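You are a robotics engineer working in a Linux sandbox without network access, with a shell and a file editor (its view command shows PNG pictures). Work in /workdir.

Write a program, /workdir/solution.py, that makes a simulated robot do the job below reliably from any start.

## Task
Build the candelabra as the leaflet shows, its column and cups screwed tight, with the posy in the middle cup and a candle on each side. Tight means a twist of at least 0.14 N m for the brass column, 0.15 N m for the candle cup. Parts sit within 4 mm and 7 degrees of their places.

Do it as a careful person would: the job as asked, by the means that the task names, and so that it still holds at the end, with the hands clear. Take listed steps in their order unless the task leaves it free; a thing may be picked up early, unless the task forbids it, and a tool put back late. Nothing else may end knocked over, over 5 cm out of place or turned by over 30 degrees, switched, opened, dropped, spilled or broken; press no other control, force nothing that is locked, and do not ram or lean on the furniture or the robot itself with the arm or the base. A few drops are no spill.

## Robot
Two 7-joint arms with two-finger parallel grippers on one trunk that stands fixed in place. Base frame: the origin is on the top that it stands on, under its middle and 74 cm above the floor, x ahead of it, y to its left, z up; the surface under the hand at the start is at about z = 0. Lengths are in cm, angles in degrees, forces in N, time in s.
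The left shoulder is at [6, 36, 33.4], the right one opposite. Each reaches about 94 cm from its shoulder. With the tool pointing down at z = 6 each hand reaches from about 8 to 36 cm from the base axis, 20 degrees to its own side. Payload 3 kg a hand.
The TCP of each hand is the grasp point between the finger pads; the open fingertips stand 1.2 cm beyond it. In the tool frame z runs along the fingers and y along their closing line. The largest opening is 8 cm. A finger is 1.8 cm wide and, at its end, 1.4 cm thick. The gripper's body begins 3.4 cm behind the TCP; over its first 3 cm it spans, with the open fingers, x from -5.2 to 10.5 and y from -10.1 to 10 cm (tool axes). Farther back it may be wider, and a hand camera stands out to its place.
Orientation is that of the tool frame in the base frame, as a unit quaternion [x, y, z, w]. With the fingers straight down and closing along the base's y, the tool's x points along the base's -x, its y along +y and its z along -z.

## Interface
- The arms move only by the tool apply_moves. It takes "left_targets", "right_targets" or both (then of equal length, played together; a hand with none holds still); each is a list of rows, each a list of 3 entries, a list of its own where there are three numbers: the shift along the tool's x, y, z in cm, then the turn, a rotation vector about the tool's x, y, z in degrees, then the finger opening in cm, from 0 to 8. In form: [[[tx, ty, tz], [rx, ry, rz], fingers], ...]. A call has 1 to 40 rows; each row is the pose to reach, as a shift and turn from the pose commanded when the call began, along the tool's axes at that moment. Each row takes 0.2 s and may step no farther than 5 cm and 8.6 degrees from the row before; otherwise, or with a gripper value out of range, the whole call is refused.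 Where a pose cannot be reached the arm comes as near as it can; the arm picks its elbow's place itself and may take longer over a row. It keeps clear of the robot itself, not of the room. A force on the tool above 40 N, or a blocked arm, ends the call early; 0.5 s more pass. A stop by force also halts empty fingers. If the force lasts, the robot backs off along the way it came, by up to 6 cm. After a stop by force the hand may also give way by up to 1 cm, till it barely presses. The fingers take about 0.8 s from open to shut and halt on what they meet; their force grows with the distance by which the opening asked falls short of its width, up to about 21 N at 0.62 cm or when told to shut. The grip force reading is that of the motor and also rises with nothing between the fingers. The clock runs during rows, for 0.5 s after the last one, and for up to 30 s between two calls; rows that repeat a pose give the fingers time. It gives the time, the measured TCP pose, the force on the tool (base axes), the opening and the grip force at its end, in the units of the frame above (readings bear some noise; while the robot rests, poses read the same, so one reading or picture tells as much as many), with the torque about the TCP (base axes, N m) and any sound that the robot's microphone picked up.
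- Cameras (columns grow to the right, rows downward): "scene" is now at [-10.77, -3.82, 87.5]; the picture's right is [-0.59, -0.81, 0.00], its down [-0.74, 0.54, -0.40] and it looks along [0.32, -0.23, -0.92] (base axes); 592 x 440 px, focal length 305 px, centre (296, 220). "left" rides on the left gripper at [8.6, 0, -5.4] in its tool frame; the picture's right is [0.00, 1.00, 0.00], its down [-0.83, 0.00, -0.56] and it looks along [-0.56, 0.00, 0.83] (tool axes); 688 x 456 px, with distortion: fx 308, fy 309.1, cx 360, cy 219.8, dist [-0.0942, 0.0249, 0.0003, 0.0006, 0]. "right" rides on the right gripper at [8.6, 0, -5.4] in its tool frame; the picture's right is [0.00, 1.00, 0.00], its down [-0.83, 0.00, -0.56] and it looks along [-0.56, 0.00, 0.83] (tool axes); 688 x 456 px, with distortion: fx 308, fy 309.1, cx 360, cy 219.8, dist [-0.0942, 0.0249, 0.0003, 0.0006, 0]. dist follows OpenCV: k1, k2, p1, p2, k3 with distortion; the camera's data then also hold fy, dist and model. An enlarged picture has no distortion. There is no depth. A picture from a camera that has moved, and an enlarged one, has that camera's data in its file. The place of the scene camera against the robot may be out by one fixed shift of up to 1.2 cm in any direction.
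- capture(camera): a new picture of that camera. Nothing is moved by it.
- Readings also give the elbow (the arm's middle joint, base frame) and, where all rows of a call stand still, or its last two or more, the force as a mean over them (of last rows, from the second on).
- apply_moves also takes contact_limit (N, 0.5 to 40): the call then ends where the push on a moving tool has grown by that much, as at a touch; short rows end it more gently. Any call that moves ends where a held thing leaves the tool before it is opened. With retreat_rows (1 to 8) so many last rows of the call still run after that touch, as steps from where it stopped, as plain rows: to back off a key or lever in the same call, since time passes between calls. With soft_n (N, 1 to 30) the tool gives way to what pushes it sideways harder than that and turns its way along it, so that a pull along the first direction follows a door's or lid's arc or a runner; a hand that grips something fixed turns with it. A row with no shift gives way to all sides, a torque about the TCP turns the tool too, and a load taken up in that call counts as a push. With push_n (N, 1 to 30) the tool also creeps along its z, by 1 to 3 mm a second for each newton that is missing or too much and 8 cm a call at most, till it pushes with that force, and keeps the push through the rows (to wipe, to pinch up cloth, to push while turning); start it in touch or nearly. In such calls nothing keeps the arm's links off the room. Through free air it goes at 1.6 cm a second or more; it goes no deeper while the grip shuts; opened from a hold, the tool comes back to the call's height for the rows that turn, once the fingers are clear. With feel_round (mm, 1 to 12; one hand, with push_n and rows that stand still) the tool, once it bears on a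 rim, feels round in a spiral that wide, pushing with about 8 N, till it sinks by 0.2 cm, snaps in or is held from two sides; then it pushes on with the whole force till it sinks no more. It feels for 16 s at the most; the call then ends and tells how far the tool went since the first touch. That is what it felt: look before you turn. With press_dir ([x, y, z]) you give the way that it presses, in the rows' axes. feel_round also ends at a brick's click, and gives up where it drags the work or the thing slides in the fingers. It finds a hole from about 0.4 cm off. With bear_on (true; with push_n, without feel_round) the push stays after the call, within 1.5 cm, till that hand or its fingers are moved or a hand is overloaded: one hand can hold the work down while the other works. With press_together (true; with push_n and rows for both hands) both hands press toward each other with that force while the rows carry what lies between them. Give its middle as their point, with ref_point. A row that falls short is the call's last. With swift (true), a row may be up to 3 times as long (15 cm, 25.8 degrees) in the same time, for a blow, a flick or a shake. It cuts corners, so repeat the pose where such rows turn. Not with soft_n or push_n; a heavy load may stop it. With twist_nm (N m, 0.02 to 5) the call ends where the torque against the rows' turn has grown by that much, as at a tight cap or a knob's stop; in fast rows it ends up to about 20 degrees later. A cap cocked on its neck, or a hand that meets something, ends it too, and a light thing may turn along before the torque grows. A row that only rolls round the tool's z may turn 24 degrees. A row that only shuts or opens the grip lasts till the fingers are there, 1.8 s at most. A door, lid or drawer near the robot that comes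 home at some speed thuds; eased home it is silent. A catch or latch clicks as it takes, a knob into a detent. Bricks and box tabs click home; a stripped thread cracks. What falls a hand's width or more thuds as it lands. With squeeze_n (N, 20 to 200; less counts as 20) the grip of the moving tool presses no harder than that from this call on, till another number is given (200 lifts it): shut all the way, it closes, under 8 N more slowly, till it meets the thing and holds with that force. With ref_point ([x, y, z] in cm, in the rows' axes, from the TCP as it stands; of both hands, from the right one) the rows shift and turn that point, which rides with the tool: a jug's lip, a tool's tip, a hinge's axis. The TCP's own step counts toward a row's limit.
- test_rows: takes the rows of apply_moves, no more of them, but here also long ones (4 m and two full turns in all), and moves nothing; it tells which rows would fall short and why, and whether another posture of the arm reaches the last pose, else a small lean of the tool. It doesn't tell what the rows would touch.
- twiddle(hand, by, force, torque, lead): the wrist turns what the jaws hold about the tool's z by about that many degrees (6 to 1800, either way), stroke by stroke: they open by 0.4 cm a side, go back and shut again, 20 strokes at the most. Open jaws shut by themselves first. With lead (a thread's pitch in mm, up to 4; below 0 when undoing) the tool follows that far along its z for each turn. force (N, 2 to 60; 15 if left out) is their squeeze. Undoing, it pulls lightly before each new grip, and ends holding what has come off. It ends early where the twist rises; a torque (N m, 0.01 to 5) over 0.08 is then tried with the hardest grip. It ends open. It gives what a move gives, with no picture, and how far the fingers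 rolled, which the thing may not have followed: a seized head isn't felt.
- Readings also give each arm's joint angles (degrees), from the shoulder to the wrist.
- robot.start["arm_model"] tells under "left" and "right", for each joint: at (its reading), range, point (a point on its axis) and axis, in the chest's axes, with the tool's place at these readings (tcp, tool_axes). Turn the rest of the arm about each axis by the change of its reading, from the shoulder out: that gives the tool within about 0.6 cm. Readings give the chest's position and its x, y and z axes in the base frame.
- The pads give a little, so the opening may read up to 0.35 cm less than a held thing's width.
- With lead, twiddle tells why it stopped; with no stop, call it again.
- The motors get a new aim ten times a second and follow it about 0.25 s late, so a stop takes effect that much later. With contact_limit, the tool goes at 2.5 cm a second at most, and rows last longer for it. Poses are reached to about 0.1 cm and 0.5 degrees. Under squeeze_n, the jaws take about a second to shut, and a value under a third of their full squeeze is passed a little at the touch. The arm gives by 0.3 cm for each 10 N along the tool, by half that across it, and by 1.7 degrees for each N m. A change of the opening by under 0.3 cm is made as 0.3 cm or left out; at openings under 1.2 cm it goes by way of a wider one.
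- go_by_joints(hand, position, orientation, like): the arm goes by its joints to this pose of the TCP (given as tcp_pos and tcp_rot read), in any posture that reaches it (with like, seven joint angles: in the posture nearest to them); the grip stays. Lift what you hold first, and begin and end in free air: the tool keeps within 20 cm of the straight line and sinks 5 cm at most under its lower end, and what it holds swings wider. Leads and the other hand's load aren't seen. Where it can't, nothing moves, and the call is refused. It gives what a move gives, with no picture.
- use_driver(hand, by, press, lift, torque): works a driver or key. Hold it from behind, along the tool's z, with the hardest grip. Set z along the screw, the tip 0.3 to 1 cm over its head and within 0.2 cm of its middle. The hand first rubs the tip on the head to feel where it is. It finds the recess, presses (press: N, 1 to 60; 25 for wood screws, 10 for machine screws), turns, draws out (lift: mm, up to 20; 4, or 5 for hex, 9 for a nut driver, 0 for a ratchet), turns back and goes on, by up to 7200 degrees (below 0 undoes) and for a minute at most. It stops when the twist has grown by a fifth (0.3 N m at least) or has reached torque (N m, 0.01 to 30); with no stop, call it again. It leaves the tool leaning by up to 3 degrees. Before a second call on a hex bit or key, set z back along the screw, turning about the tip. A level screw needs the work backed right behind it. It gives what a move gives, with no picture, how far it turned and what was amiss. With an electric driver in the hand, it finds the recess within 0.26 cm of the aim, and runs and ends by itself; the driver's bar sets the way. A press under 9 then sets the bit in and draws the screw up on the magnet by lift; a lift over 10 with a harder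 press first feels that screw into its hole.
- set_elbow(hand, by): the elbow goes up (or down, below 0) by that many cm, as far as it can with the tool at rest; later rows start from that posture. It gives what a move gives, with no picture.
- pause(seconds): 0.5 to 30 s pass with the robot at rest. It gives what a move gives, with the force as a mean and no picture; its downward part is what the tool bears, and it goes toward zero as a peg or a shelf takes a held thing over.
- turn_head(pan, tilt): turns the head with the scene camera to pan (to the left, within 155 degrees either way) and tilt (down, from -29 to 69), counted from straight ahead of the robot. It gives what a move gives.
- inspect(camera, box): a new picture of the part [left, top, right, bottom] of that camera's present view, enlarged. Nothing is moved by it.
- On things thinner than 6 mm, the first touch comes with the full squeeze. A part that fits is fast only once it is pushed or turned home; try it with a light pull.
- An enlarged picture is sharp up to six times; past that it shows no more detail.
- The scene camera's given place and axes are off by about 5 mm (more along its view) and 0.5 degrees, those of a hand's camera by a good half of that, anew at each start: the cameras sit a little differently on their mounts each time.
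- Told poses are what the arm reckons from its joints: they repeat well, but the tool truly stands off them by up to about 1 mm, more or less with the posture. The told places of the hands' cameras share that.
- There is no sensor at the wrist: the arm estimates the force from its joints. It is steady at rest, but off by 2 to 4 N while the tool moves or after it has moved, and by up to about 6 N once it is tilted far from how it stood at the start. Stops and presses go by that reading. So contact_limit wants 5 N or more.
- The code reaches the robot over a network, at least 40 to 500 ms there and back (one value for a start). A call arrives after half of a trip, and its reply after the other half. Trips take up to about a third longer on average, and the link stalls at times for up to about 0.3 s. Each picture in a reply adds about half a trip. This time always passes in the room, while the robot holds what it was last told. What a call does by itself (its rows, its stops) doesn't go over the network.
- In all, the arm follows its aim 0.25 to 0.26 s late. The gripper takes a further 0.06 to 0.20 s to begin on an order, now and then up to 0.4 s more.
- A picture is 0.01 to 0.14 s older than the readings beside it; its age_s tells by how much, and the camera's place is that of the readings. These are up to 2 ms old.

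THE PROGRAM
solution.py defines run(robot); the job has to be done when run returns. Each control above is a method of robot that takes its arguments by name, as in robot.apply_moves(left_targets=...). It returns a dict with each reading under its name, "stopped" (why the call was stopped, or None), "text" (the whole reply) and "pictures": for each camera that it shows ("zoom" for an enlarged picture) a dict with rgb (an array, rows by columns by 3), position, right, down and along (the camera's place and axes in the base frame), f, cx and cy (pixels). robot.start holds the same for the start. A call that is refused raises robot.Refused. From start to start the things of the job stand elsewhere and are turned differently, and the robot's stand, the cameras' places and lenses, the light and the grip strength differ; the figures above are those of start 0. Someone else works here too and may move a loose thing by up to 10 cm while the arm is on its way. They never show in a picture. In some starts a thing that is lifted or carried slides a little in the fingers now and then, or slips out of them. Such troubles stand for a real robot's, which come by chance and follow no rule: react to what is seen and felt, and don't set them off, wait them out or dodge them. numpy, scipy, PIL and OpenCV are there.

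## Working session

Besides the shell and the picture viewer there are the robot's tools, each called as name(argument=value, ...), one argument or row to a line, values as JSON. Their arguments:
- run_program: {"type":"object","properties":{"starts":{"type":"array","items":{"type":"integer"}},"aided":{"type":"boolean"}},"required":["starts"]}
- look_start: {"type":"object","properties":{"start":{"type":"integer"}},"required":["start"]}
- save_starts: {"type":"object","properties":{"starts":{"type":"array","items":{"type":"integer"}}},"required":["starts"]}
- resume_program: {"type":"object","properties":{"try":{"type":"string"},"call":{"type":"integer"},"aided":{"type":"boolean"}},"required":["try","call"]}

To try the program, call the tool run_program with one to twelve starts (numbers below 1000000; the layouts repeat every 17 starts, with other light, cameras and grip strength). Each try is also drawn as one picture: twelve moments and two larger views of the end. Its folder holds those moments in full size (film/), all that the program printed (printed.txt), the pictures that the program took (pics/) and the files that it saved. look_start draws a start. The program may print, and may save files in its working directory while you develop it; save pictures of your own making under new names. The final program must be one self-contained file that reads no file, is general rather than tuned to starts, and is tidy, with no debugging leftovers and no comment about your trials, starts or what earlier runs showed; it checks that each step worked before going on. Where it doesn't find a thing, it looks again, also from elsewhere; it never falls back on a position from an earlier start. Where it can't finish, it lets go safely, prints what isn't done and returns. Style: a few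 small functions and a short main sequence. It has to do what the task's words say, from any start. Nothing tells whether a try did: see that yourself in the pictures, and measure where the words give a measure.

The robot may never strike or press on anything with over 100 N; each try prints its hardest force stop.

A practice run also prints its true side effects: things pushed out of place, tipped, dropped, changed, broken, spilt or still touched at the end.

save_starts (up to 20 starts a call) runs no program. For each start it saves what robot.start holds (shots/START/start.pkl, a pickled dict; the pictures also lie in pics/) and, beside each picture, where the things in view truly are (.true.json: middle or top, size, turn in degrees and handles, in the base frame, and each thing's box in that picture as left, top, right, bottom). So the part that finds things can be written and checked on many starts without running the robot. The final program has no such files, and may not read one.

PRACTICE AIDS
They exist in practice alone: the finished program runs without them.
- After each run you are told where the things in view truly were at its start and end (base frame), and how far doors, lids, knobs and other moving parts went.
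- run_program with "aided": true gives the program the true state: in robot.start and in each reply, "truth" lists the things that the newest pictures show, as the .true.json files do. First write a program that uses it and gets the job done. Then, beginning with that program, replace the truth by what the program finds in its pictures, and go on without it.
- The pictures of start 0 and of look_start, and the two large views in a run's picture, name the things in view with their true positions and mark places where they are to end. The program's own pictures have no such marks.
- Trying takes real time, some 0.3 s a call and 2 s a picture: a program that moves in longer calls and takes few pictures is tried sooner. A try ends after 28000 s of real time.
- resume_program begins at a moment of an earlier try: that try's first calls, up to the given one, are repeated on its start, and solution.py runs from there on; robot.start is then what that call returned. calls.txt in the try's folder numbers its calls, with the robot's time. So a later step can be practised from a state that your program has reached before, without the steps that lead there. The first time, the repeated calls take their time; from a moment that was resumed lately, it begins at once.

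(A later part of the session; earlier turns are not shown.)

```bash
cd /workdir && ls . src dev runs && cat solution.py && cat dev/ex.py
```

```text
.:
build
dev
pics
py
runs
shots
solution.py
src
start0

dev:
__pycache__
ba.py
base.py
core.py
ex.py
fit0.py
he_left_0.npy
he_right_0.npy
kin.py
mont.py
pics.py
prof.py

runs:
002_start2
003_start2
004_start6
005_start13
006_start6
007_start13
008_start13
009_start13

src:
a_geom.py
b_shapes.py
c_arm.py
d_see.py
e_move.py
f_plan.py
import sys; sys.path.insert(0,'/workdir/dev')
from ex import *
def run(robot):
    rig=Rig(robot); L,a=rig.arms; O=room13()
    for h in rig.arms: h.calibrate()
    F=shift(24.8,-2.1,0)
    reach(L,above(shift(30,50,40)@tool_down(YAWS)),O)
    reach(a,above((shift(30,0,32)@tool_down(0,-45))[None]),O); a.picture()
    C=shift(23.7,13.7,1.42)@turn('z',107)@turn('y',92)@shift(z=-3.5)
    G=shift(*(C@shift(z=5.9))[:2,3],1.5)@tool_down(107,-25)
    reach(a,above((shift(z=9)@G)[None]),O)
    a.opening=5; a.line(shift(z=3)@G); a.line(G,contact_limit=8); a.grip(0); show(a,'shut')
    H=inv(G)@C; a.line(shift(z=12)@G); show(a,'lift')
    H=inhand(a,COLUMN,H,'b.png')
    S=shift(20,14,0)
    T=reach(a,above(S@turn('z',YAWS)@inv(H),4,8),np.vstack([O,carry(F,FOOT.cloud)]),carry(H,COLUMN.cloud))[0]
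    H2=inhand(a,COLUMN,H,'c.png')
    a.line(shift(z=1)@T); show(a,'above'); a.line(shift(z=-.5)@T,contact_limit=5); show(a,'touch'); print(T[2,3])
    a.grip(6); a.line(a.aim@shift(z=-4)); a.line(shift(z=6)@a.aim)
    G=reach(a,above(S@shift(z=6)@tool_down(YAWS),6),np.vstack([O,carry(S@shift(z=-2),COLUMN.cloud)]))[0]
    S=locate(a,COLUMN,S,name='d.png'); print(truth(rig,'column'))
    G[:2,3]=S[:2,3]; a.line(G); a.grip(0); show(a,'shut')
    H=inv(G)@shift(*S[:2,3],0); a.line(shift(z=8)@G); H=inhand(a,COLUMN,H,'e.png')
    reach(a,above((F@shift(z=12.5)@tool_down(0))[None]),O); print(a.joints)
    F=locate(a,FOOT,F,name='f.png',hide=(COLUMN,H)); H=inhand(a,COLUMN,H,'g.png')
    T=shift(*F[:2,3],3.7)@inv(H); T=shift(*F[:2,3],3.7)@turn('z',-bearing(T[:3,0]))@inv(H)
    a.line(T); show(a,'over'); rig.call('capture',camera='right')
    a.line(shift(z=-1.3)@T,contact_limit=5); show(a,'touch'); print('bottom z',(a.pose@H)[2,3])
    for k in range(3):
        a.play([np.r_[0,0,0,0,0,15.*i] for i in range(1,6)],push_n=5,twist_nm=.1); show(a,'roll'); extra(rig.now)
    rig.call('capture',camera='right'); print(truth(rig,'column'),truth(rig,'foot'))
    r=rig.call('twiddle',hand='right',by=720,force=20,torque=.2,lead=1.25); a.aim=a.measured; show(a,'tw'); extra(r)
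    rig.call('capture',camera='right'); print(truth(rig,'column'),truth(rig,'foot'))
from core import *
np.set_printoptions(precision=2,suppress=True,linewidth=170)
def show(a,tag=''):
    print(tag,'t',a.rig.now['t'],a.pose[:3,3],'F',a.reading('wrist_force'),'T',a.reading('ft_torque'),'gap',a.gap,a.reading('grasp_force'),'j7',a.joints[6],a.rig.now.get('stopped') or '')
def extra(r):
    ks=('tcp_pos','tcp_rot','wrist_force','ft_torque','finger_gap','grasp_force','joint angles','elbow','chest','head pan','t:','joints allow')
    s=' | '.join(l for l in r['text'].split('\n') if not any(k in l.split(':')[0]+':' for k in ks))
    if s: print('   >',s)
def truth(rig,name): return [(t['centre'],t['yaw'],t['tilt']) for t in rig.now.get('truth',[]) if name in t['name']]
def best(a,T,near=0.002):
    i,Q=a.chain.solve(T[None],2.0)
    if not len(Q): raise Failed('no ik')
    c=(1/(a.chain.slack(Q)+2)).sum(1)*8-a.chain.balls(Q)[:,2:4,2].mean(1)*.03+near*abs(Q-a.joints).sum(1)+(Q[:,5]<-5)
    return Q[c.argmin()]
def go(a,T):
    q=best(a,T); a.swing(q); return q
def draw(pic,shape,pose,name):
    im=pic.rgb[...,::-1].astype(np.uint8).copy(); im[pic.covered>0]//=2
    p,n=edges_of(shape,pose,pic)
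    for u in pic.project(p): cv2.circle(im,tuple(int(v) for v in u*16),16,(255,0,255),-1,cv2.LINE_AA,4)
    if name: cv2.imwrite(name,im)
    return im
def around(shape,pose,m=.4): 
    c=carry(pose,shape.cloud); return np.vstack([c+m,c-m])
FLIP=turn('x',180)
def inhand(a,shape,guess,name=None):
    T=a.pose; p=a.picture(around(shape,T@guess,.6))
    P,q=refine(shape,T@guess,[p],[.15,.01,.15,.1,2,0],axes=T); G=inv(T)@P
    print(' inhand',shape.name,between(guess,G),G[:3,3],'q %.2f'%q); draw(p,shape,P,name); return G
def locate(a,shape,guess,spread=(.2,.2,.1,0,0,0),name=None,pts=None,hide=None):
    p=a.picture(around(shape,guess,.8) if pts is None else pts)
    if hide is not None: p.paint([carry(a.pose@hide[1],x) for x in hide[0].pieces],p.covered)
    P,q=refine(shape,guess,[p],spread); print(' locate',shape.name,P[:3,3],between(guess,P)[3:],'q %.2f'%q); draw(p,shape,P,name); return P
def goj7(a,T,j7):
    "tool turned about its z so that joint 7 stands near j7"
    q=best(a,T); q[6]=j7; a.swing(q)
def room13():
    g=lambda *r:np.array(np.meshgrid(*r)).reshape(3,-1).T
    leaf=np.array([(44.8+z*.5,y,z) for y in np.arange(-22,21.) for z in np.arange(0,27.)])
    return np.vstack([leaf,g(np.arange(22,38.),np.arange(44,56.),[3,10,17]),g([31,37.7],[-20.3,-19.1],np.arange(14.))])
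def reach(a,poses,obst,load=None,opening=None,costs=0.):
    "go to last pose of best option; returns option"
    sp=Space(a,obst,opening); pl=sp.plans(poses,costs)
    if not pl: raise Failed('no plan')
    c,i,path=pl[0]; Space(a,obst,opening,load,1.5).go(path[-1]); print('plan %.2f'%c,path[0].round(),path[-1].round(),'at',a.joints.round()); return poses[i]
def above(T,*hs): return np.stack([T]+[shift(z=h)@T for h in hs],-3)
YAWS=np.arange(0,360,10.)
```

```bash
cd /workdir && cat src/a_geom.py src/b_shapes.py src/c_arm.py
```

```text
"""Build the candelabra: column, branch, drip dishes, cups, posy and candles. Lengths in cm."""
import itertools
import math
from dataclasses import dataclass

import cv2
import numpy as np
from scipy import ndimage
from scipy.optimize import least_squares
from scipy.spatial import cKDTree
from scipy.spatial.transform import Rotation

UP = np.array([0.0, 0.0, 1.0])


class Failed(Exception):
    """A step did not work."""


# ---------------------------------------------------------------- geometry

def norm(v):
    return np.linalg.norm(v, axis=-1)


def unit(v):
    return np.asarray(v, float) / np.maximum(norm(v), 1e-9)[..., None]


def shift(x=0.0, y=0.0, z=0.0):
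    T = np.eye(4)
    T[:3, 3] = x, y, z
    return T


def turn(axis, degrees):
    """Rotation about x, y or z as a 4 x 4 matrix; an array of angles gives an array of them."""
    a = np.radians(degrees)
    i, j = {'x': (1, 2), 'y': (2, 0), 'z': (0, 1)}[axis]
    T = np.tile(np.eye(4), np.shape(a) + (1, 1))
    T[..., i, i] = T[..., j, j] = np.cos(a)
    T[..., j, i], T[..., i, j] = np.sin(a), -np.sin(a)
    return T


def nudge(x):
    """The pose for a shift x[:3] and a rotation vector x[3:6] in degrees."""
    T = shift(*x[:3])
    T[:3, :3] = Rotation.from_rotvec(x[3:6], degrees=True).as_matrix()
    return T


def between(A, B):
    """The six numbers that nudge pose A into pose B."""
    D = np.linalg.inv(A) @ B
    return np.r_[D[:3, 3], Rotation.from_matrix(D[:3, :3]).as_rotvec(degrees=True)]


def carry(T, points):
    return points @ np.swapaxes(T[..., :3, :3], -1, -2) + T[..., None, :3, 3]


def angle(a, b):
    return math.degrees(math.acos(np.clip(unit(a) @ unit(b), -1, 1)))


def bearing(v):
    return math.degrees(math.atan2(v[1], v[0]))


def pointing(origin, z):
    """A pose at origin whose z axis is z, reached by the shortest turn."""
    axis = np.cross(UP, z) if angle(UP, z) < 179 else [1, 0, 0]
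    return nudge(np.r_[origin, unit(axis) * angle(UP, z)])


def tool_down(heading, lean=0.0):
    """Fingers down, camera toward the heading; a positive lean raises the camera side."""
    return turn('z', heading) @ turn('x', 180) @ turn('y', lean)


inv = np.linalg.inv


# ---------------------------------------------------------------- the parts' shapes (z up from the underside)

def circle(radius, z, n=40):
    a = np.arange(n) * 2 * np.pi / n
    return np.column_stack([radius * np.cos(a), radius * np.sin(a), np.full(n, z)])


def lathe(profile, x=0.0):
    """Convex pieces of a turned body, from (radius, z) pairs."""
    return [np.vstack([circle(*a), circle(*b)]) + (x, 0, 0) for a, b in zip(profile, profile[1:]) if a[1] != b[1]]


def tube(path, radius):
    """Convex pieces of a bent rod, from (x, z) pairs."""
    ends = np.insert(np.array(path, float), 1, 0, axis=1)
    return [carry(pointing(a, b - a), lathe([(radius, -0.08), (radius, norm(b - a) + 0.08)])[0])
            for a, b in zip(ends, ends[1:])]


@dataclass(eq=False)
class Shape:
    name: str
    colour: str
    pieces: list  # convex point sets
    rings: list  # sharp circular edges: (x, radius, z, the way that their face looks along z)
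    height: float
    grip_z: float  # where the fingers take it
    width: float  # its width there

    def __post_init__(self):
        spread = [a + (b - a) * t for piece in self.pieces for a, b in [np.split(piece, 2)]
                  for t in np.linspace(0, 1, 2 + int(norm(b[0] - a[0]) / 0.4))]
        points = np.vstack(spread)
        self.cloud = points[np.unique(np.round(points / 0.35), axis=0, return_index=True)[1]]


ARM_X, SEAT_Z, PEG, BOSS_Z, CUP_FLOOR = 8.8, 6.1, 2.1, 2.6, 1.3
BEND = [(0.8, 4.1), (3.1, 4.45), (6.25, 2.9), (8.1, 3.1), (8.7, 3.7), (ARM_X, 4.9)]
SEAT = [(0.6, 4.9), (1.2, 5.85), (1.2, SEAT_Z), (0.3, SEAT_Z), (0.3, 6.8), (0.22, 6.9)]
HUB = [(0.6, 0), (0.8, 0.2), (0.8, PEG), (1.25, PEG), (1.25, 2.6), (0.9, 2.9), (0.9, 5.5)] + SEAT[1:]
STUDS = (0.0, -ARM_X, ARM_X)

FOOT = Shape('foot', 'brass', lathe([(5.6, 0), (5.6, 0.62), (5.5, 0.8), (1.5, 2.0), (1.5, BOSS_Z), (0.4, BOSS_Z),
                                     (0.4, 3.3), (0.3, 3.4)]),
             [(0, 5.53, 0.77, 1), (0, 1.5, BOSS_Z, 1), (0, 0.3, 3.4, 1)], 3.4, 3.1, 3.0)
COLUMN = Shape('column', 'brass', lathe([(1.5, 0), (1.5, 0.5), (1.05, 1.0), (0.95, 1.4), (1.2, 2.8), (0.95, 4.2),
                                         (1.3, 4.8), (1.3, 7.0)]),
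               [(0, 1.3, 7.0, 1), (0, 0.95, 7.0, 1), (0, 1.5, 0, -1)], 7.0, 6.0, 2.6)
BRANCH = Shape('branch', 'brass', lathe(HUB) + lathe(SEAT, -ARM_X) + lathe(SEAT, ARM_X) + tube(BEND, 0.42)
               + tube([(-x, z) for x, z in BEND], 0.42),
               [(x, r, z, 1) for x in STUDS for r, z in ((1.2, SEAT_Z), (0.22, 6.9))], 6.9, 4.3, 1.8)
DISH = Shape('dish', 'brass', lathe([(1.2, 0), (2.6, 0.45), (2.6, 1.1)]),
             [(0, 2.6, 1.1, 1), (0, 2.44, 1.1, 1), (0, 0.36, 0.25, 1)], 1.1, 1.0, 5.2)
CUP = Shape('cup', 'brass', lathe([(1.1, 0), (1.1, 0.5), (1.45, 1.1), (1.45, 3.4)]),
            [(0, 1.45, 3.4, 1), (0, 1.2, 3.4, 1), (0, 1.1, 0, -1)], 3.4, 2.4, 2.9)
CANDLE = Shape('candle', 'wax', lathe([(0.9, 0), (1.05, 0.2), (1.05, 10.6), (0.3, 12.0)]), [], 12.5, 9.8, 2.1)
POSY = Shape('posy', 'tape', lathe([(0.85, 0), (1.05, 0.25), (1.05, 5.0)]), [], 9.4, 4.0, 2.1)
BLOOMS = Shape('blooms', 'tape', lathe([(1.0, 5.0), (1.4, 6.0), (2.8, 6.3), (2.7, 7.8), (1.0, 9.4)]), [], 9.4, 7.4, 5.0)


# ---------------------------------------------------------------- the arms' model

def hand_balls(gap):
    """Balls (x, y, z, radius) in the tool frame that fill the gripper."""
    fingers = [(x, s * (gap / 2 + y), z, r) for s in (-1, 1) for x, y, z, r in (
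        (-0.3, 0.7, 0.4, 0.7), (0.3, 0.7, 0.4, 0.7), (-0.3, 0.7, -0.4, 0.7), (0.3, 0.7, -0.4, 0.7),
        (0, 1.5, -1.6, 1.0), (0, 1.8, -2.9, 1.2))]
    palm = [(0, y, -5.7, 2.3) for y in np.linspace(-8.2, 8.2, 9)]
    back = [(0, y, -8.3, 2.7) for y in np.linspace(-7.6, 7.6, 5)]
    fittings = [(8.9, y, -6.6, 2.2) for y in (-0.7, 0.7)] + [(5.5, 0, -8.2, 1.5)]
    fittings += [(-4.1, y, z, 1.6) for y in (-1, 1) for z in (-5.4, -7.7)]
    wrist = [(0, 0, z, 5.0) for z in (-14.5, -19.5, -24.5)]
    return np.array(fingers + palm + back + fittings + wrist, float)


class Chain:
    """Forward and closed-form inverse kinematics of one arm, with the sizes that the robot tells."""

    RADII = np.array([6.5, 6.5, 6.0, 6.0, 5.8, 5.2, 4.2, 4.2, 5.0, 5.2])

    def __init__(self, start, name):
        model = start['arm_model'][name]
        p = np.array(model['point'])
        self.shoulder = p[1] @ np.array(start['chest axes']) + start['chest position']
        self.sign = np.array([np.sign(model['axis'][0][2]), 1] * 4)[:7]
        self.low, self.high = np.sort(np.array(model['range']) * self.sign[:, None], axis=1).T
        crank = norm(p[3] - p[2])
        self.upper = np.array([crank, 0, norm(p[2] - p[1])])
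        self.fore = np.array([-crank, 0, math.sqrt(norm(p[4] - p[3]) ** 2 - crank ** 2)])
        x, y, z = (model['tcp'] - p[5]) @ np.array(model['tool_axes']).T
        self.tip = shift(-math.hypot(x, y), 0, z)

    def frames(self, q):
        """Poses of the upper arm, the forearm (at the wrist) and the tool."""
        q = np.moveaxis(q, -1, 0)
        upper = shift(*self.shoulder) @ turn('z', q[0]) @ turn('y', q[1]) @ turn('z', q[2])
        fore = upper @ shift(*self.upper) @ turn('y', q[3]) @ shift(*self.fore) @ turn('z', q[4])
        return upper, fore, fore @ turn('y', q[5]) @ self.tip @ turn('z', q[6])

    def balls(self, q):
        """Middles of the balls (RADII) that fill the links from the upper arm to the wrist."""
        upper, fore, _ = self.frames(q)
        a = np.array([(0, 0, 14), (0, 0, 24), self.upper + (0, 5, 0), self.upper - (0, 5, 0)])
        b = np.array([(0, 0, -32), (0, 0, -24), (0, 5, -16), (0, 8, -8), (0, 7.5, 0), (0, 0, 0)])
        return np.concatenate([carry(upper, a), carry(fore, b)], axis=-2)

    def solve(self, poses, step=5.0):
        """All postures for the poses, over a sweep of the last joint: (index of the pose, joints)."""
        sweep = np.arange(self.low[6] + 4, self.high[6] - 3, step)
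        index, q7 = np.repeat(np.arange(len(poses)), len(sweep)), np.tile(sweep, len(poses))
        wrist = poses[index] @ turn('z', -q7) @ inv(self.tip)
        reach, y6 = wrist[:, :3, 3] - self.shoulder, wrist[:, :3, 1]
        a, b, u = norm(self.upper), norm(self.fore), unit(reach)
        bend = (norm(reach) ** 2 - a * a - b * b) / (2 * a * b)
        q4 = np.degrees(np.arccos(bend.clip(-1, 1))) + bearing(self.upper[[2, 0]]) - bearing(self.fore[[2, 0]])
        v = self.upper + turn('y', q4)[:, :3, :3] @ self.fore
        droop = np.degrees(np.arctan2(v[:, 0], v[:, 2]))
        along = (u * y6).sum(1)
        side = y6 - along[:, None] * u
        c = -along / np.tan(np.radians(q4 - droop)) / np.maximum(norm(side), 1e-9)
        k = np.flatnonzero((abs(bend) < 1) & (abs(c) < 1))
        k, way = np.tile(k, 2), np.repeat([1, -1], len(k))
        e = c[k, None] * unit(side[k]) + (way * np.sqrt(1 - c[k] ** 2))[:, None] * np.cross(u[k], unit(side[k]))
        R = np.stack([e, np.cross(u[k], e), u[k]], -1) @ turn('y', -droop[k])[:, :3, :3]
        W = np.swapaxes(R @ turn('y', q4[k])[:, :3, :3], 1, 2) @ wrist[k, :3, :3]
        q = np.degrees([np.arctan2(R[:, 1, 2], R[:, 0, 2]), np.arccos(R[:, 2, 2].clip(-1, 1)),
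                        np.arctan2(R[:, 2, 1], -R[:, 2, 0]), np.radians(q4[k]), np.arctan2(-W[:, 0, 1], W[:, 1, 1]),
                        np.arctan2(-W[:, 2, 0], W[:, 2, 2]), np.radians(q7[k])]).T
        flipped = q * [1, -1, 1, 1, 1, 1, 1] - np.sign(q) * [180, 0, 180, 0, 0, 0, 0]
        q, index = np.vstack([q, flipped]), np.tile(index[k], 2)
        good = self.slack(q).min(1) > 1.5
        return index[good], q[good]

    def slack(self, q):
        return np.minimum(q - self.low, self.high - q)

    def follow(self, q, poses):
        """The joints that reach the poses from postures q by the least motion, and how far they miss."""
        for _ in range(7):
            tools = self.frames(q[:, None] + np.vstack([np.zeros(7), 0.1 * np.eye(7)]))[2]
            rows = (tools[..., :3, :] * [20, 20, 20, 1]).reshape(len(q), 8, 12)
            miss = (poses[:, :3] * [20, 20, 20, 1]).reshape(-1, 12) - rows[:, 0]
            J = (rows[:, 1:] - rows[:, :1]) / 0.1
            damping = 1e-4 + 0.3 * np.exp(-self.slack(q) / 1.5)
            normal = J @ np.swapaxes(J, 1, 2) + damping[..., None] * np.eye(7)
            q = q + np.linalg.solve(normal, J @ miss[..., None])[..., 0].clip(-15, 15)
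            q = q.clip(self.low + 0.5, self.high - 0.5)
        return q, norm(miss)
```

```bash
cd /workdir && cat src/d_see.py src/e_move.py src/f_plan.py
```

```text
# ---------------------------------------------------------------- pictures

def ramp(v, low, high):
    return np.clip((v - low) / (high - low), 0, 1)


class Picture:
    """A picture with its camera's pose and lens; covered marks what the robot itself hides."""

    def __init__(self, data, error=np.eye(4), cast=(0.0, 0.0)):
        told = shift(*data['position'])
        told[:3, :3] = Rotation.from_matrix(np.column_stack([data['right'], data['down'], data['along']])).as_matrix()
        self.told, self.pose = told, told @ error
        self.rgb = np.asarray(data['rgb'], np.float32)
        self.focal = np.array([data['f'], data.get('fy', data['f'])])
        self.middle = np.array([data['cx'], data['cy']])
        self.dist = np.array(data.get('dist', np.zeros(5)), float)
        self.size = np.array(self.rgb.shape[1::-1])
        self.covered = np.zeros(self.rgb.shape[:2], np.uint8)
        log = np.log(cv2.GaussianBlur(self.rgb, (0, 0), 0.6) + 6)
        self.red, self.yellow = log[..., 0] - log[..., 1] - cast[0], log[..., 1] - log[..., 2] - cast[1]

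    def likeness(self, colour):
        """From 0 to 1: how much each pixel has the colour."""
        a, b = self.red, self.yellow
        if colour == 'brass':
            return ramp(b - 1.25 * a, 0.08, 0.32) * ramp(a, -0.14, -0.06)
        if colour == 'tape':
            return ramp(-a, 0.08, 0.2) * ramp(b, 0.05, 0.3)
        if colour == 'wax':
            return ramp(a - 0.5 * b, 0.17, 0.33) * ramp(b - 0.15 * a, 0.03, 0.13)
        if colour == 'wood':
            return ramp(a + b, 0.2, 0.35) * ramp(-abs(b - 1.2 * a), -0.25, -0.15)
        return ramp(-a - b, 0.15, 0.28)

    def depth(self, points):
        return (points - self.pose[:3, 3]) @ self.pose[:3, 2]

    def project(self, points):
        p = (points - self.pose[:3, 3]) @ self.pose[:3, :3]
        xy = p[..., :2] / np.maximum(p[..., 2:], 0.5)
        r = np.minimum((xy * xy).sum(-1, keepdims=True), 3.0)
        k1, k2, p1, p2 = self.dist[:4]
        xy = xy * (1 + k1 * r + k2 * r * r + 2 * (xy @ [p2, p1])[..., None].clip(-0.01, 0.01)) + r * [p2, p1]
        return xy * self.focal + self.middle

    def ray(self, pixels):
        K = np.array([[self.focal[0], 0, self.middle[0]], [0, self.focal[1], self.middle[1]], [0, 0, 1]])
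        xy = cv2.undistortPoints(np.array(pixels, float).reshape(-1, 1, 2), K, self.dist)[:, 0]
        return np.column_stack([xy, np.ones(len(xy))]) @ self.pose[:3, :3].T

    def on_level(self, pixels, z):
        rays = self.ray(pixels)
        return self.pose[:3, 3] + rays * ((z - self.pose[2, 3]) / np.minimum(rays[:, 2], -0.02))[:, None]

    def shows(self, pixels, border=2):
        inside = ((pixels >= border) & (pixels < self.size - border - 1)).all(-1)
        return inside & (lookup(self.covered, pixels) == 0)

    def paint(self, pieces, mask=None):
        mask = np.zeros_like(self.covered) if mask is None else mask
        for piece in pieces:
            hull = cv2.convexHull(np.round(self.project(piece).clip(-2e4, 2e4) * 16).astype(np.int32))
            cv2.fillConvexPoly(mask, hull, 1, shift=4)
        return mask


def lookup(image, pixels):
    u = np.round(pixels).astype(int)
    return image[u[..., 1].clip(0, image.shape[0] - 1), u[..., 0].clip(0, image.shape[1] - 1)]


def sample(image, pixels):
    u = pixels.astype(np.float32)
    return cv2.remap(image, u[..., 0], u[..., 1], cv2.INTER_LINEAR, borderMode=cv2.BORDER_REPLICATE)


def edges_of(shape, pose, picture):
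    """Points of the shape's outline and of its facing rings, with their normals in the picture."""
    pieces = [carry(pose, piece) for piece in shape.pieces]
    mask, step = picture.paint(pieces), 0.15 * picture.focal[0] / picture.depth(pose[:3, 3]) + 1
    points, normals = [], []

    def walk(loop):
        d = np.diff(picture.project(loop), axis=0)
        length = np.r_[0, np.cumsum(norm(d) + 1e-6)]
        s = np.arange(step / 2, length[-1], step)
        k = np.searchsorted(length, s) - 1
        t = ((s - length[k]) / (length[k + 1] - length[k]))[:, None]
        return loop[k] * (1 - t) + loop[k + 1] * t, unit(d[k, ::-1] * [1, -1])

    for piece in pieces:
        hull = cv2.convexHull(picture.project(piece).astype(np.float32), returnPoints=False)[:, 0]
        p, n = walk(piece[np.append(hull, hull[0])])
        outside = lookup(mask, picture.project(p) + 2.5 * n) == 0
        points.append(p[outside])
        normals.append(n[outside])
    eye = carry(inv(pose), picture.pose[None, :3, 3])[0]
    for x, radius, z, facing in shape.rings:
        if unit(eye - (x, 0, z))[2] * facing > 0.2:
            loop = carry(pose, circle(radius, z) + (x, 0, 0))
            p, n = walk(np.vstack([loop, loop[:1]]))
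            points.append(p)
            normals.append(n)
    points, normals = np.vstack(points), np.vstack(normals)
    seen = picture.shows(picture.project(points), 4)
    return points[seen], normals[seen]


def edge_strength(picture, pixels, normals, offsets):
    """How sharply the colour changes across each edge point, at the offsets (pixels) along its normal."""
    lines = pixels[:, None] + offsets[..., None] * normals[:, None]
    along = normals[:, None, ::-1] * [1, -1]
    across = 0.8 * normals[:, None]
    change = sum(sample(picture.rgb, lines + t * along + across) - sample(picture.rgb, lines + t * along - across)
                 for t in (-1.5, 0, 1.5)) / 3
    return norm(change) / (sample(picture.rgb, lines).mean(-1) + 40)


def align(views, spread, reach):
    """The change of some parameters that lays model edges on picture edges, and the share of them that fit.

    views: (picture, pixels, normals, pixels per cm, d(offset along the normal) / d(parameter)).
    spread: how far each parameter may be out. reach: how far (cm) the edges are searched.
    """
    t = np.linspace(-reach, reach, 81)
    strength = np.vstack([edge_strength(picture, u, n, scale[:, None] * t) for picture, u, n, scale, _ in views])
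    J = np.vstack([slope / scale[:, None] for _, _, _, scale, slope in views]) * spread
    pixel = 1 / np.concatenate([view[3] for view in views])
    rows, worth = np.arange(len(J)), strength / (strength + 0.15)
    worth = worth - worth.mean(1, keepdims=True)
    x, random = np.zeros(len(spread)), np.random.default_rng(0)
    for width in (1.0, 0.5, 0.25, 0.12):
        smooth = ndimage.gaussian_filter1d(worth, 2.5 * width, axis=1)
        tries = np.vstack([x, x + width * random.uniform(-2, 2, (500, len(x)))])
        score = smooth[rows, np.round((tries @ J.T / reach + 1) * 40).astype(int).clip(0, 80)].mean(1)
        x = tries[np.argmax(score - 0.002 * (tries ** 2).sum(1))]
    for width in (3.0, 2.0, 1.5):
        gate = width * np.maximum(pixel, 0.015)
        k = np.argmax(strength * np.exp(-0.5 * ((t - (J @ x)[:, None]) / gate[:, None]) ** 2), axis=1).clip(3, 77)
        for _ in range(2):
            k = k + np.argmax(strength[rows[:, None], k[:, None] + [-1, 0, 1]], axis=1) - 1
        a, b, c = strength[rows[:, None], k[:, None] + [-1, 0, 1]].T
        found = t[k] + (t[1] - t[0]) * (0.5 * (a - c) / np.minimum(a - 2 * b + c, -1e-6)).clip(-1, 1)
        for _ in range(3):
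            weight = ramp(b, 0.04, 0.25) / (1 + (2 * (found - J @ x) / gate) ** 2) ** 2 / (2 * gate) ** 2
            x = np.linalg.solve((J.T * weight) @ J + np.eye(len(x)), (J.T * weight) @ found)
    return x * spread, np.mean((abs(found - J @ x) < gate) & (b > 0.08))


def linearise(picture, points, normals, moved, count):
    """One entry of align's views; moved(x) gives the points after the parameters changed by x."""
    u = picture.project(points)
    slope = [((picture.project(moved(0.01 * e)) - u) * normals).sum(1) / 0.01 for e in np.eye(count)]
    return picture, u, normals, picture.focal[0] / picture.depth(points), np.column_stack(slope)


def refine(shape, pose, pictures, spread, axes=np.eye(4), reach=0.5):
    """Fit the shape's pose to the pictures' edges. spread: likely error along and about the given axes."""
    quality = 0.0
    for share in (1.0, 0.4):
        pivot = axes.copy()
        pivot[:3, 3] = (pose @ shift(z=shape.grip_z))[:3, 3]
        views = []
        for picture in pictures:
            points, normals = edges_of(shape, pose, picture)
            if len(points) > 15:
                views.append(linearise(picture, points, normals,
                                       lambda x: carry(pivot @ nudge(x) @ inv(pivot), points), 6))
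        if not views:
            return pose, 0.0
        x, quality = align(views, share * np.array(spread, float), share * reach)
        pose = pivot @ nudge(x) @ inv(pivot) @ pose
    return pose, quality


MOUNT = shift(8.6, 0, -5.4) @ turn('y', -34.2) @ turn('z', 90)


def finger_pieces(gap):
    """Convex pieces, in the tool frame, that cover the fingers."""
    def slab(z, x, inner, outer, s):
        return [(a, s * (gap / 2 + y), z) for a in (-x, x) for y in (inner, outer)]
    return [np.array(slab(*a, s) + slab(*b, s)) for s in (-1, 1) for a, b in (
        ((1.3, 0.98, -0.1, 1.5), (-0.7, 0.98, -0.1, 1.6)), ((-0.5, 1.0, 0.7, 1.7), (-3.6, 1.2, 0.5, 2.8)))]


def pad_edges(gap):
    """Lines in the tool frame where the dark finger pads end: (point, direction along the line)."""
    t = np.linspace(0, 1, 14)[:, None]
    lines = [((0.88, 0.93, -0.5), (0.88, 0.93, 0.8)), ((-0.7, 0.81, -0.59), (0.7, 0.81, -0.59)),
             ((0.88, 0.15, 0.95), (0.88, 0.8, 0.95)), ((-0.88, 0.15, -0.59), (-0.88, 0.7, -0.59))]
    ends = np.array([(np.array(line) + (0, gap / 2, 0)) * (1, s, 1) for line in lines for s in (-1, 1)])
    return np.vstack([a + t * (b - a) for a, b in ends]), np.repeat(ends[:, 1] - ends[:, 0], len(t), axis=0)


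def true_mount(pictures, gap):
    """Where a hand camera really sits in the tool frame, from its pictures of the finger pads."""
    points, directions = pad_edges(gap)
    dark = np.array([(x, s * (gap / 2 + y), z) for s in (-1, 1) for y in (0.15, 0.7)
                     for x, z in ((0.88, 0.7), (0.88, 0.1), (0.6, -0.59), (-0.5, -0.59))])
    light = np.array([(x, s * (gap / 2 + y), z) for s in (-1, 1) for x, y, z in (
        (0.88, 1.15, 0.7), (0.88, 1.15, 0.1), (0.88, 1.15, -0.5), (0.5, 1.0, -0.8), (-0.5, 1.0, -0.8))])
    steps = np.array(list(itertools.product(*[np.arange(-r, r, 0.06) for r in (0.9, 0.9, 1.4)])))
    first = pictures[0]
    first.pose = MOUNT
    grey, moves = np.log(first.rgb.mean(2) + 10), steps[:, None] @ MOUNT[:3, :3].T
    score = sum(sign * lookup(grey, first.project(p - moves)).mean(1) for sign, p in ((1, light), (-1, dark)))
    mount, quality = MOUNT @ shift(*steps[np.argmax(score - 0.01 * norm(steps))]), 0.0
    for reach in (0.3, 0.1):
        views = []
        for picture in pictures:
            picture.pose = mount
            u = picture.project(points)
            seen = picture.shows(u)
            normals = unit((picture.project(points + 0.01 * directions) - u)[:, ::-1] * [1, -1])
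            views.append(linearise(picture, points[seen], normals[seen],
                                   lambda x: carry(mount @ inv(nudge(x)) @ inv(mount), points[seen]), 6))
        x, quality = align(views, np.array([reach / 3] * 3 + [0.25] * 3), reach)
        mount = mount @ nudge(x)
    return mount, quality


# ---------------------------------------------------------------- the robot

class Rig:
    """The robot with its latest readings."""

    def __init__(self, robot):
        self.robot, self.now = robot, dict(robot.start)
        self.arms = [Arm(self, 'left'), Arm(self, 'right')]

    def call(self, control, **arguments):
        try:
            reply = getattr(self.robot, control)(**arguments)
        except self.robot.Refused as refusal:
            raise Failed(f'{control} was refused: {refusal}')
        self.now.update(reply)
        return reply


class Arm:
    """One arm: its readings, its camera and its simple moves. Poses are 4 x 4, in the base frame."""

    def __init__(self, rig, name):
        self.rig, self.name, self.chain = rig, name, Chain(rig.robot.start, name)
        self.aim, self.opening = self.measured, 8.0
        self.lens, self.mount = rig.robot.start['pictures'][name], MOUNT

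    def reading(self, what):
        return np.array(self.rig.now[f'{self.name}_{what}'], float)

    @property
    def measured(self):
        turned = Rotation.from_quat(self.reading('tcp_rot')).as_rotvec(degrees=True)
        return nudge(np.r_[self.reading('tcp_pos'), turned])

    @property
    def pose(self):
        """The aim where the tool has reached it, as that is free of the readings' noise."""
        lag = between(self.aim, self.measured)
        return self.aim if norm(lag[:3]) < 0.15 and norm(lag[3:]) < 0.5 else self.measured

    @property
    def joints(self):
        return self.reading('joint angles') * self.chain.sign

    @property
    def gap(self):
        return float(self.reading('finger_gap'))

    def rows(self, steps):
        return {f'{self.name}_targets': [[list(map(float, x[:3])), list(map(float, x[3:])), self.opening] for x in steps]}

    def play(self, steps, **options):
        """Play rows given as six-number nudges from the present aim; gives the reason of a stop, or None."""
        stop = self.rig.call('apply_moves', **self.rows(steps), **options)['stopped']
        astray = stop or 'push_n' in options or norm(between(self.measured, self.aim @ nudge(steps[-1]))[:3]) > 1.0
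        self.aim = self.measured if astray else self.aim @ nudge(steps[-1])
        return stop

    def steps_to(self, pose, pace=3.0):
        x = between(self.aim, pose)
        count = min(40, 1 + int(max(norm(x[:3]) / pace, norm(x[3:]) / 8.0)))
        return [x * (i + 1) / count for i in range(count)]

    def line(self, pose, pace=3.0, **options):
        """Go straight to the pose, at pace cm a row."""
        return self.play(self.steps_to(pose, pace), **options)

    def grip(self, opening, **options):
        self.opening = float(opening)
        return self.play([np.zeros(6)], **options)

    def swing(self, q):
        """Go by the joints to the posture q."""
        pose = self.chain.frames(q)[2]
        stop = self.rig.call('go_by_joints', hand=self.name, position=pose[:3, 3].tolist(),
                             orientation=Rotation.from_matrix(pose[:3, :3]).as_quat().tolist(),
                             like=(q * self.chain.sign).tolist())['stopped']
        self.aim = self.measured if stop else pose
        return stop

    def picture(self, points=None):
        """A picture of the hand camera, enlarged round the points if there are any."""
        if points is None:
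            data = self.rig.call('capture', camera=self.name)['pictures'][self.name]
        else:
            view = Picture(self.lens)
            view.pose = self.pose @ self.mount
            data = self.rig.call('inspect', camera=self.name, box=frame_for(view, points))['pictures']['zoom']
        picture = Picture(data)
        picture.pose = self.pose @ self.mount
        picture.paint([carry(self.pose, piece) for piece in finger_pieces(self.gap)], picture.covered)
        return picture

    def calibrate(self):
        """Find the camera's true mount from the open fingers."""
        pads = [carry(self.pose, piece) for piece in finger_pieces(self.gap)[::2]]
        pictures = [self.picture()] + [self.picture(np.vstack([pad + 0.5, pad - 0.5])) for pad in pads]
        for picture in pictures:
            picture.covered[:] = 0
        self.mount, quality = true_mount(pictures, self.gap)
        return quality


def frame_for(view, points):
    """The box, of the picture's own proportions, that holds the points with a margin."""
    u = view.project(np.asarray(points, float)).clip(0, view.size)
    share = np.clip((1.12 * np.ptp(u, axis=0) / view.size).max(), 1 / 6, 1)
    size = np.round(share * view.size)
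    corner = np.round((u.min(0) + u.max(0) - size) / 2).clip(0, view.size - size)
    return [int(v) for v in np.r_[corner, corner + size]]


# ---------------------------------------------------------------- planning

MAST = np.array([(0, 0, 1, 5.4), (0, 0, 6, 4.6)] + [(x, y, 10.5, 1.8) for x in (-2, 1, 4, 6.3) for y in (-1.3, 1.3)]
                + [(-0.5, 0, z, 3.2) for z in range(13, 80, 3)] + [(-6, 0, 88, 11)], float)


def base_balls(arm):
    return np.array([(0, 0, 4, 7.5), (-8, -3, 2, 6.8), (-8, 3, 2, 6.8), (0, 0, 12, 6.2), (0, 0, 19, 6.2),
                     (0, 0, 26, 7.0), (0, 0, 33.4, 8.5)]) + np.r_[arm.chain.shoulder[:2], 0, 0]


def arm_balls(arm):
    """Balls that fill the arm and its hand as they stand."""
    hand = hand_balls(arm.gap)
    return np.vstack([np.column_stack([arm.chain.balls(arm.joints), Chain.RADII]), base_balls(arm),
                      np.column_stack([carry(arm.pose, hand[:, :3]), hand[:, 3]])])


def gap_to(balls, middles, radii):
    """The gap between each of the balls (middles, radii) and the nearest of the given ones."""
    square = (middles ** 2).sum(-1)[..., None] - 2 * middles @ balls[:, :3].T + (balls[:, :3] ** 2).sum(1)
    return (np.sqrt(np.maximum(square, 0)) - balls[:, 3]).min(-1) - radii


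class Space:
    """What one arm has to keep clear of. Ease is clearance in units of the least that each piece needs."""

    def __init__(self, arm, obstacles, opening=None, load=None, margin=0.0):
        self.arm, self.chain, self.tree = arm, arm.chain, cKDTree(obstacles)
        self.balls = hand_balls(arm.opening if opening is None else opening)
        self.need = np.interp(-self.balls[:, 2], [1, 3, 6, 15], [0.12, 0.3, 0.45, 1.0]) + margin
        if load is not None:
            load = load[np.unique(np.round(load / 1.2), axis=0, return_index=True)[1]]
            self.balls = np.vstack([self.balls, np.column_stack([load, np.full(len(load), 0.3)])])
            self.need = np.r_[self.need, np.full(len(load), 0.2 + margin)]
        other = next(a for a in arm.rig.arms if a is not arm)
        self.robot, self.base = np.vstack([MAST, arm_balls(other)]), base_balls(arm)
        self.margin = margin

    def room(self, middles, radii):
        return np.minimum(self.tree.query(middles, distance_upper_bound=14)[0], middles[..., 2]) - radii

    def hand_ease(self, poses):
        middles, radii = carry(poses, self.balls[:, :3]), self.balls[:, 3]
        body = gap_to(np.vstack([self.robot, self.base]), middles, radii) / (1.0 + self.margin)
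        return np.minimum(self.room(middles, radii) / self.need, body).min(-1)

    def link_ease(self, q):
        middles, radii = self.chain.balls(q), Chain.RADII
        own = gap_to(self.base, middles[..., 5:, :], radii[5:]).min(-1)
        others = np.minimum(self.room(middles[..., 4:, :], radii[4:]).min(-1),
                            gap_to(self.robot, middles, radii).min(-1))
        return np.minimum(own / 1.0, others / (1.3 + self.margin))

    def ease(self, q):
        return np.minimum(self.hand_ease(self.chain.frames(q)[2]), self.link_ease(q))

    def strain(self, q):
        """How awkward postures are: near their limits, stretched, with the wrist turned over or the elbow low."""
        near = (np.array([1, 1, 1, 1, 1, 1, 0.7]) * 6 / (self.chain.slack(q) + 2)).sum(1)
        elbow = self.chain.balls(q)[:, 2:4, 2].mean(1)
        return near + 2 * ramp(-q[:, 3], -55, -30) + 2 * ramp(-q[:, 5], -5, 20) + 2 * ramp(-elbow, -58, -20)

    def plans(self, options, costs=0.0, keep=250):
        """Rank the options, each a row of tool poses joined by straight moves, the tightest one first.

        Gives (cost, index of the option, joints at each of its poses) for those that can be done.
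        """
        ease = self.hand_ease(options).min(1)
        costs = costs + 2.5 / np.clip(ease, 0.5, 8)
        clear = np.flatnonzero(ease >= 1)
        index, q = self.chain.solve(options[clear, 0])
        if not len(q):
            return []
        index = clear[index]
        cost = costs[index] + self.strain(q) + 0.0012 * abs(q - self.arm.joints).sum(1)
        cost += 3.0 / np.clip(self.link_ease(q), 0.05, 5)
        ranked = np.argsort(cost)
        rank = np.array([np.count_nonzero(index[ranked[:n]] == index[k]) for n, k in enumerate(ranked[:3000])])
        best = ranked[:3000][rank < max(4, keep // len(clear))][:keep]
        index, cost, path, good = index[best], cost[best], [q[best]], np.ones(len(best), bool)
        for step in range(1, options.shape[1]):
            q, miss = self.chain.follow(path[-1], options[index, step])
            good &= (miss < 0.1) & (abs(q - path[-1]).max(1) < 60)
            cost += 0.5 * self.strain(q) / (options.shape[1] - 1)
            path.append(q)
        path = np.stack(path, 1)
        good &= self.link_ease(path).min(1) >= 1
        return sorted(((cost[k], index[k], path[k]) for k in np.flatnonzero(good)), key=lambda plan: plan[0])

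    def raised(self, q, by):
        for _ in range(3):
            q = self.chain.follow(q[None], (shift(z=by / 3) @ self.chain.frames(q)[2])[None])[0][0]
        return q

    def route(self, start, goal):
        """Postures from start to goal between which the joints can go straight."""
        ends = np.minimum(self.ease(np.array([start, goal])) - 0.03, 1.0)

        def clear(way):
            legs = [np.linspace(a, b, 2 + int(abs(b - a).max() / 3)) for a, b in zip(way, way[1:])]
            q = np.vstack(legs)
            tool = self.chain.frames(q)[2][:, :3, 3]
            need = np.minimum(ends[0] + norm(tool - tool[0]) / 15, ends[1] + norm(tool - tool[-1]) / 15).clip(None, 1)
            return (self.ease(q[::4]) >= need[::4]).all() and (self.ease(q) >= need).all()

        starts, goals = ([[q]] + [[q, self.raised(q, by)] for by in (8, 16, 26)] for q in (start, goal))
        pairs = sorted(itertools.product(range(4), repeat=2), key=sum)
        for i, j in pairs:
            if clear(starts[i] + goals[j][::-1]):
                return starts[i] + goals[j][::-1]
        random = np.random.default_rng(0)
        for attempt in range(400):
            i, j = pairs[random.integers(len(pairs))]
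            via = (starts[i][-1] + goals[j][-1]) / 2 + random.normal(0, 12 + attempt / 12, 7)
            way = starts[i] + [via.clip(self.chain.low + 4, self.chain.high - 4)] + goals[j][::-1]
            if clear(way):
                return way
        raise Failed('no clear way for the arm')

    def hops(self, a, b):
        """Split a joint move until the tool stays near the straight line in each piece."""
        tool = self.chain.frames(np.linspace(a, b, 12))[2][:, :3, 3]
        stray = norm(tool - np.linspace(tool[0], tool[-1], 12)).max()
        if stray < 12 and min(tool[0, 2], tool[-1, 2]) - tool[:, 2].min() < 2.5:
            return [b]
        return self.hops(a, (a + b) / 2) + self.hops((a + b) / 2, b)

    def go(self, goal):
        """Bring the arm to the posture along a clear route."""
        way = self.route(self.arm.joints, goal)
        for a, b in zip(way, way[1:]):
            for q in self.hops(a, b):
                stop = self.arm.swing(q)
                if stop:
                    raise Failed(f'stopped on the way: {stop}')
```

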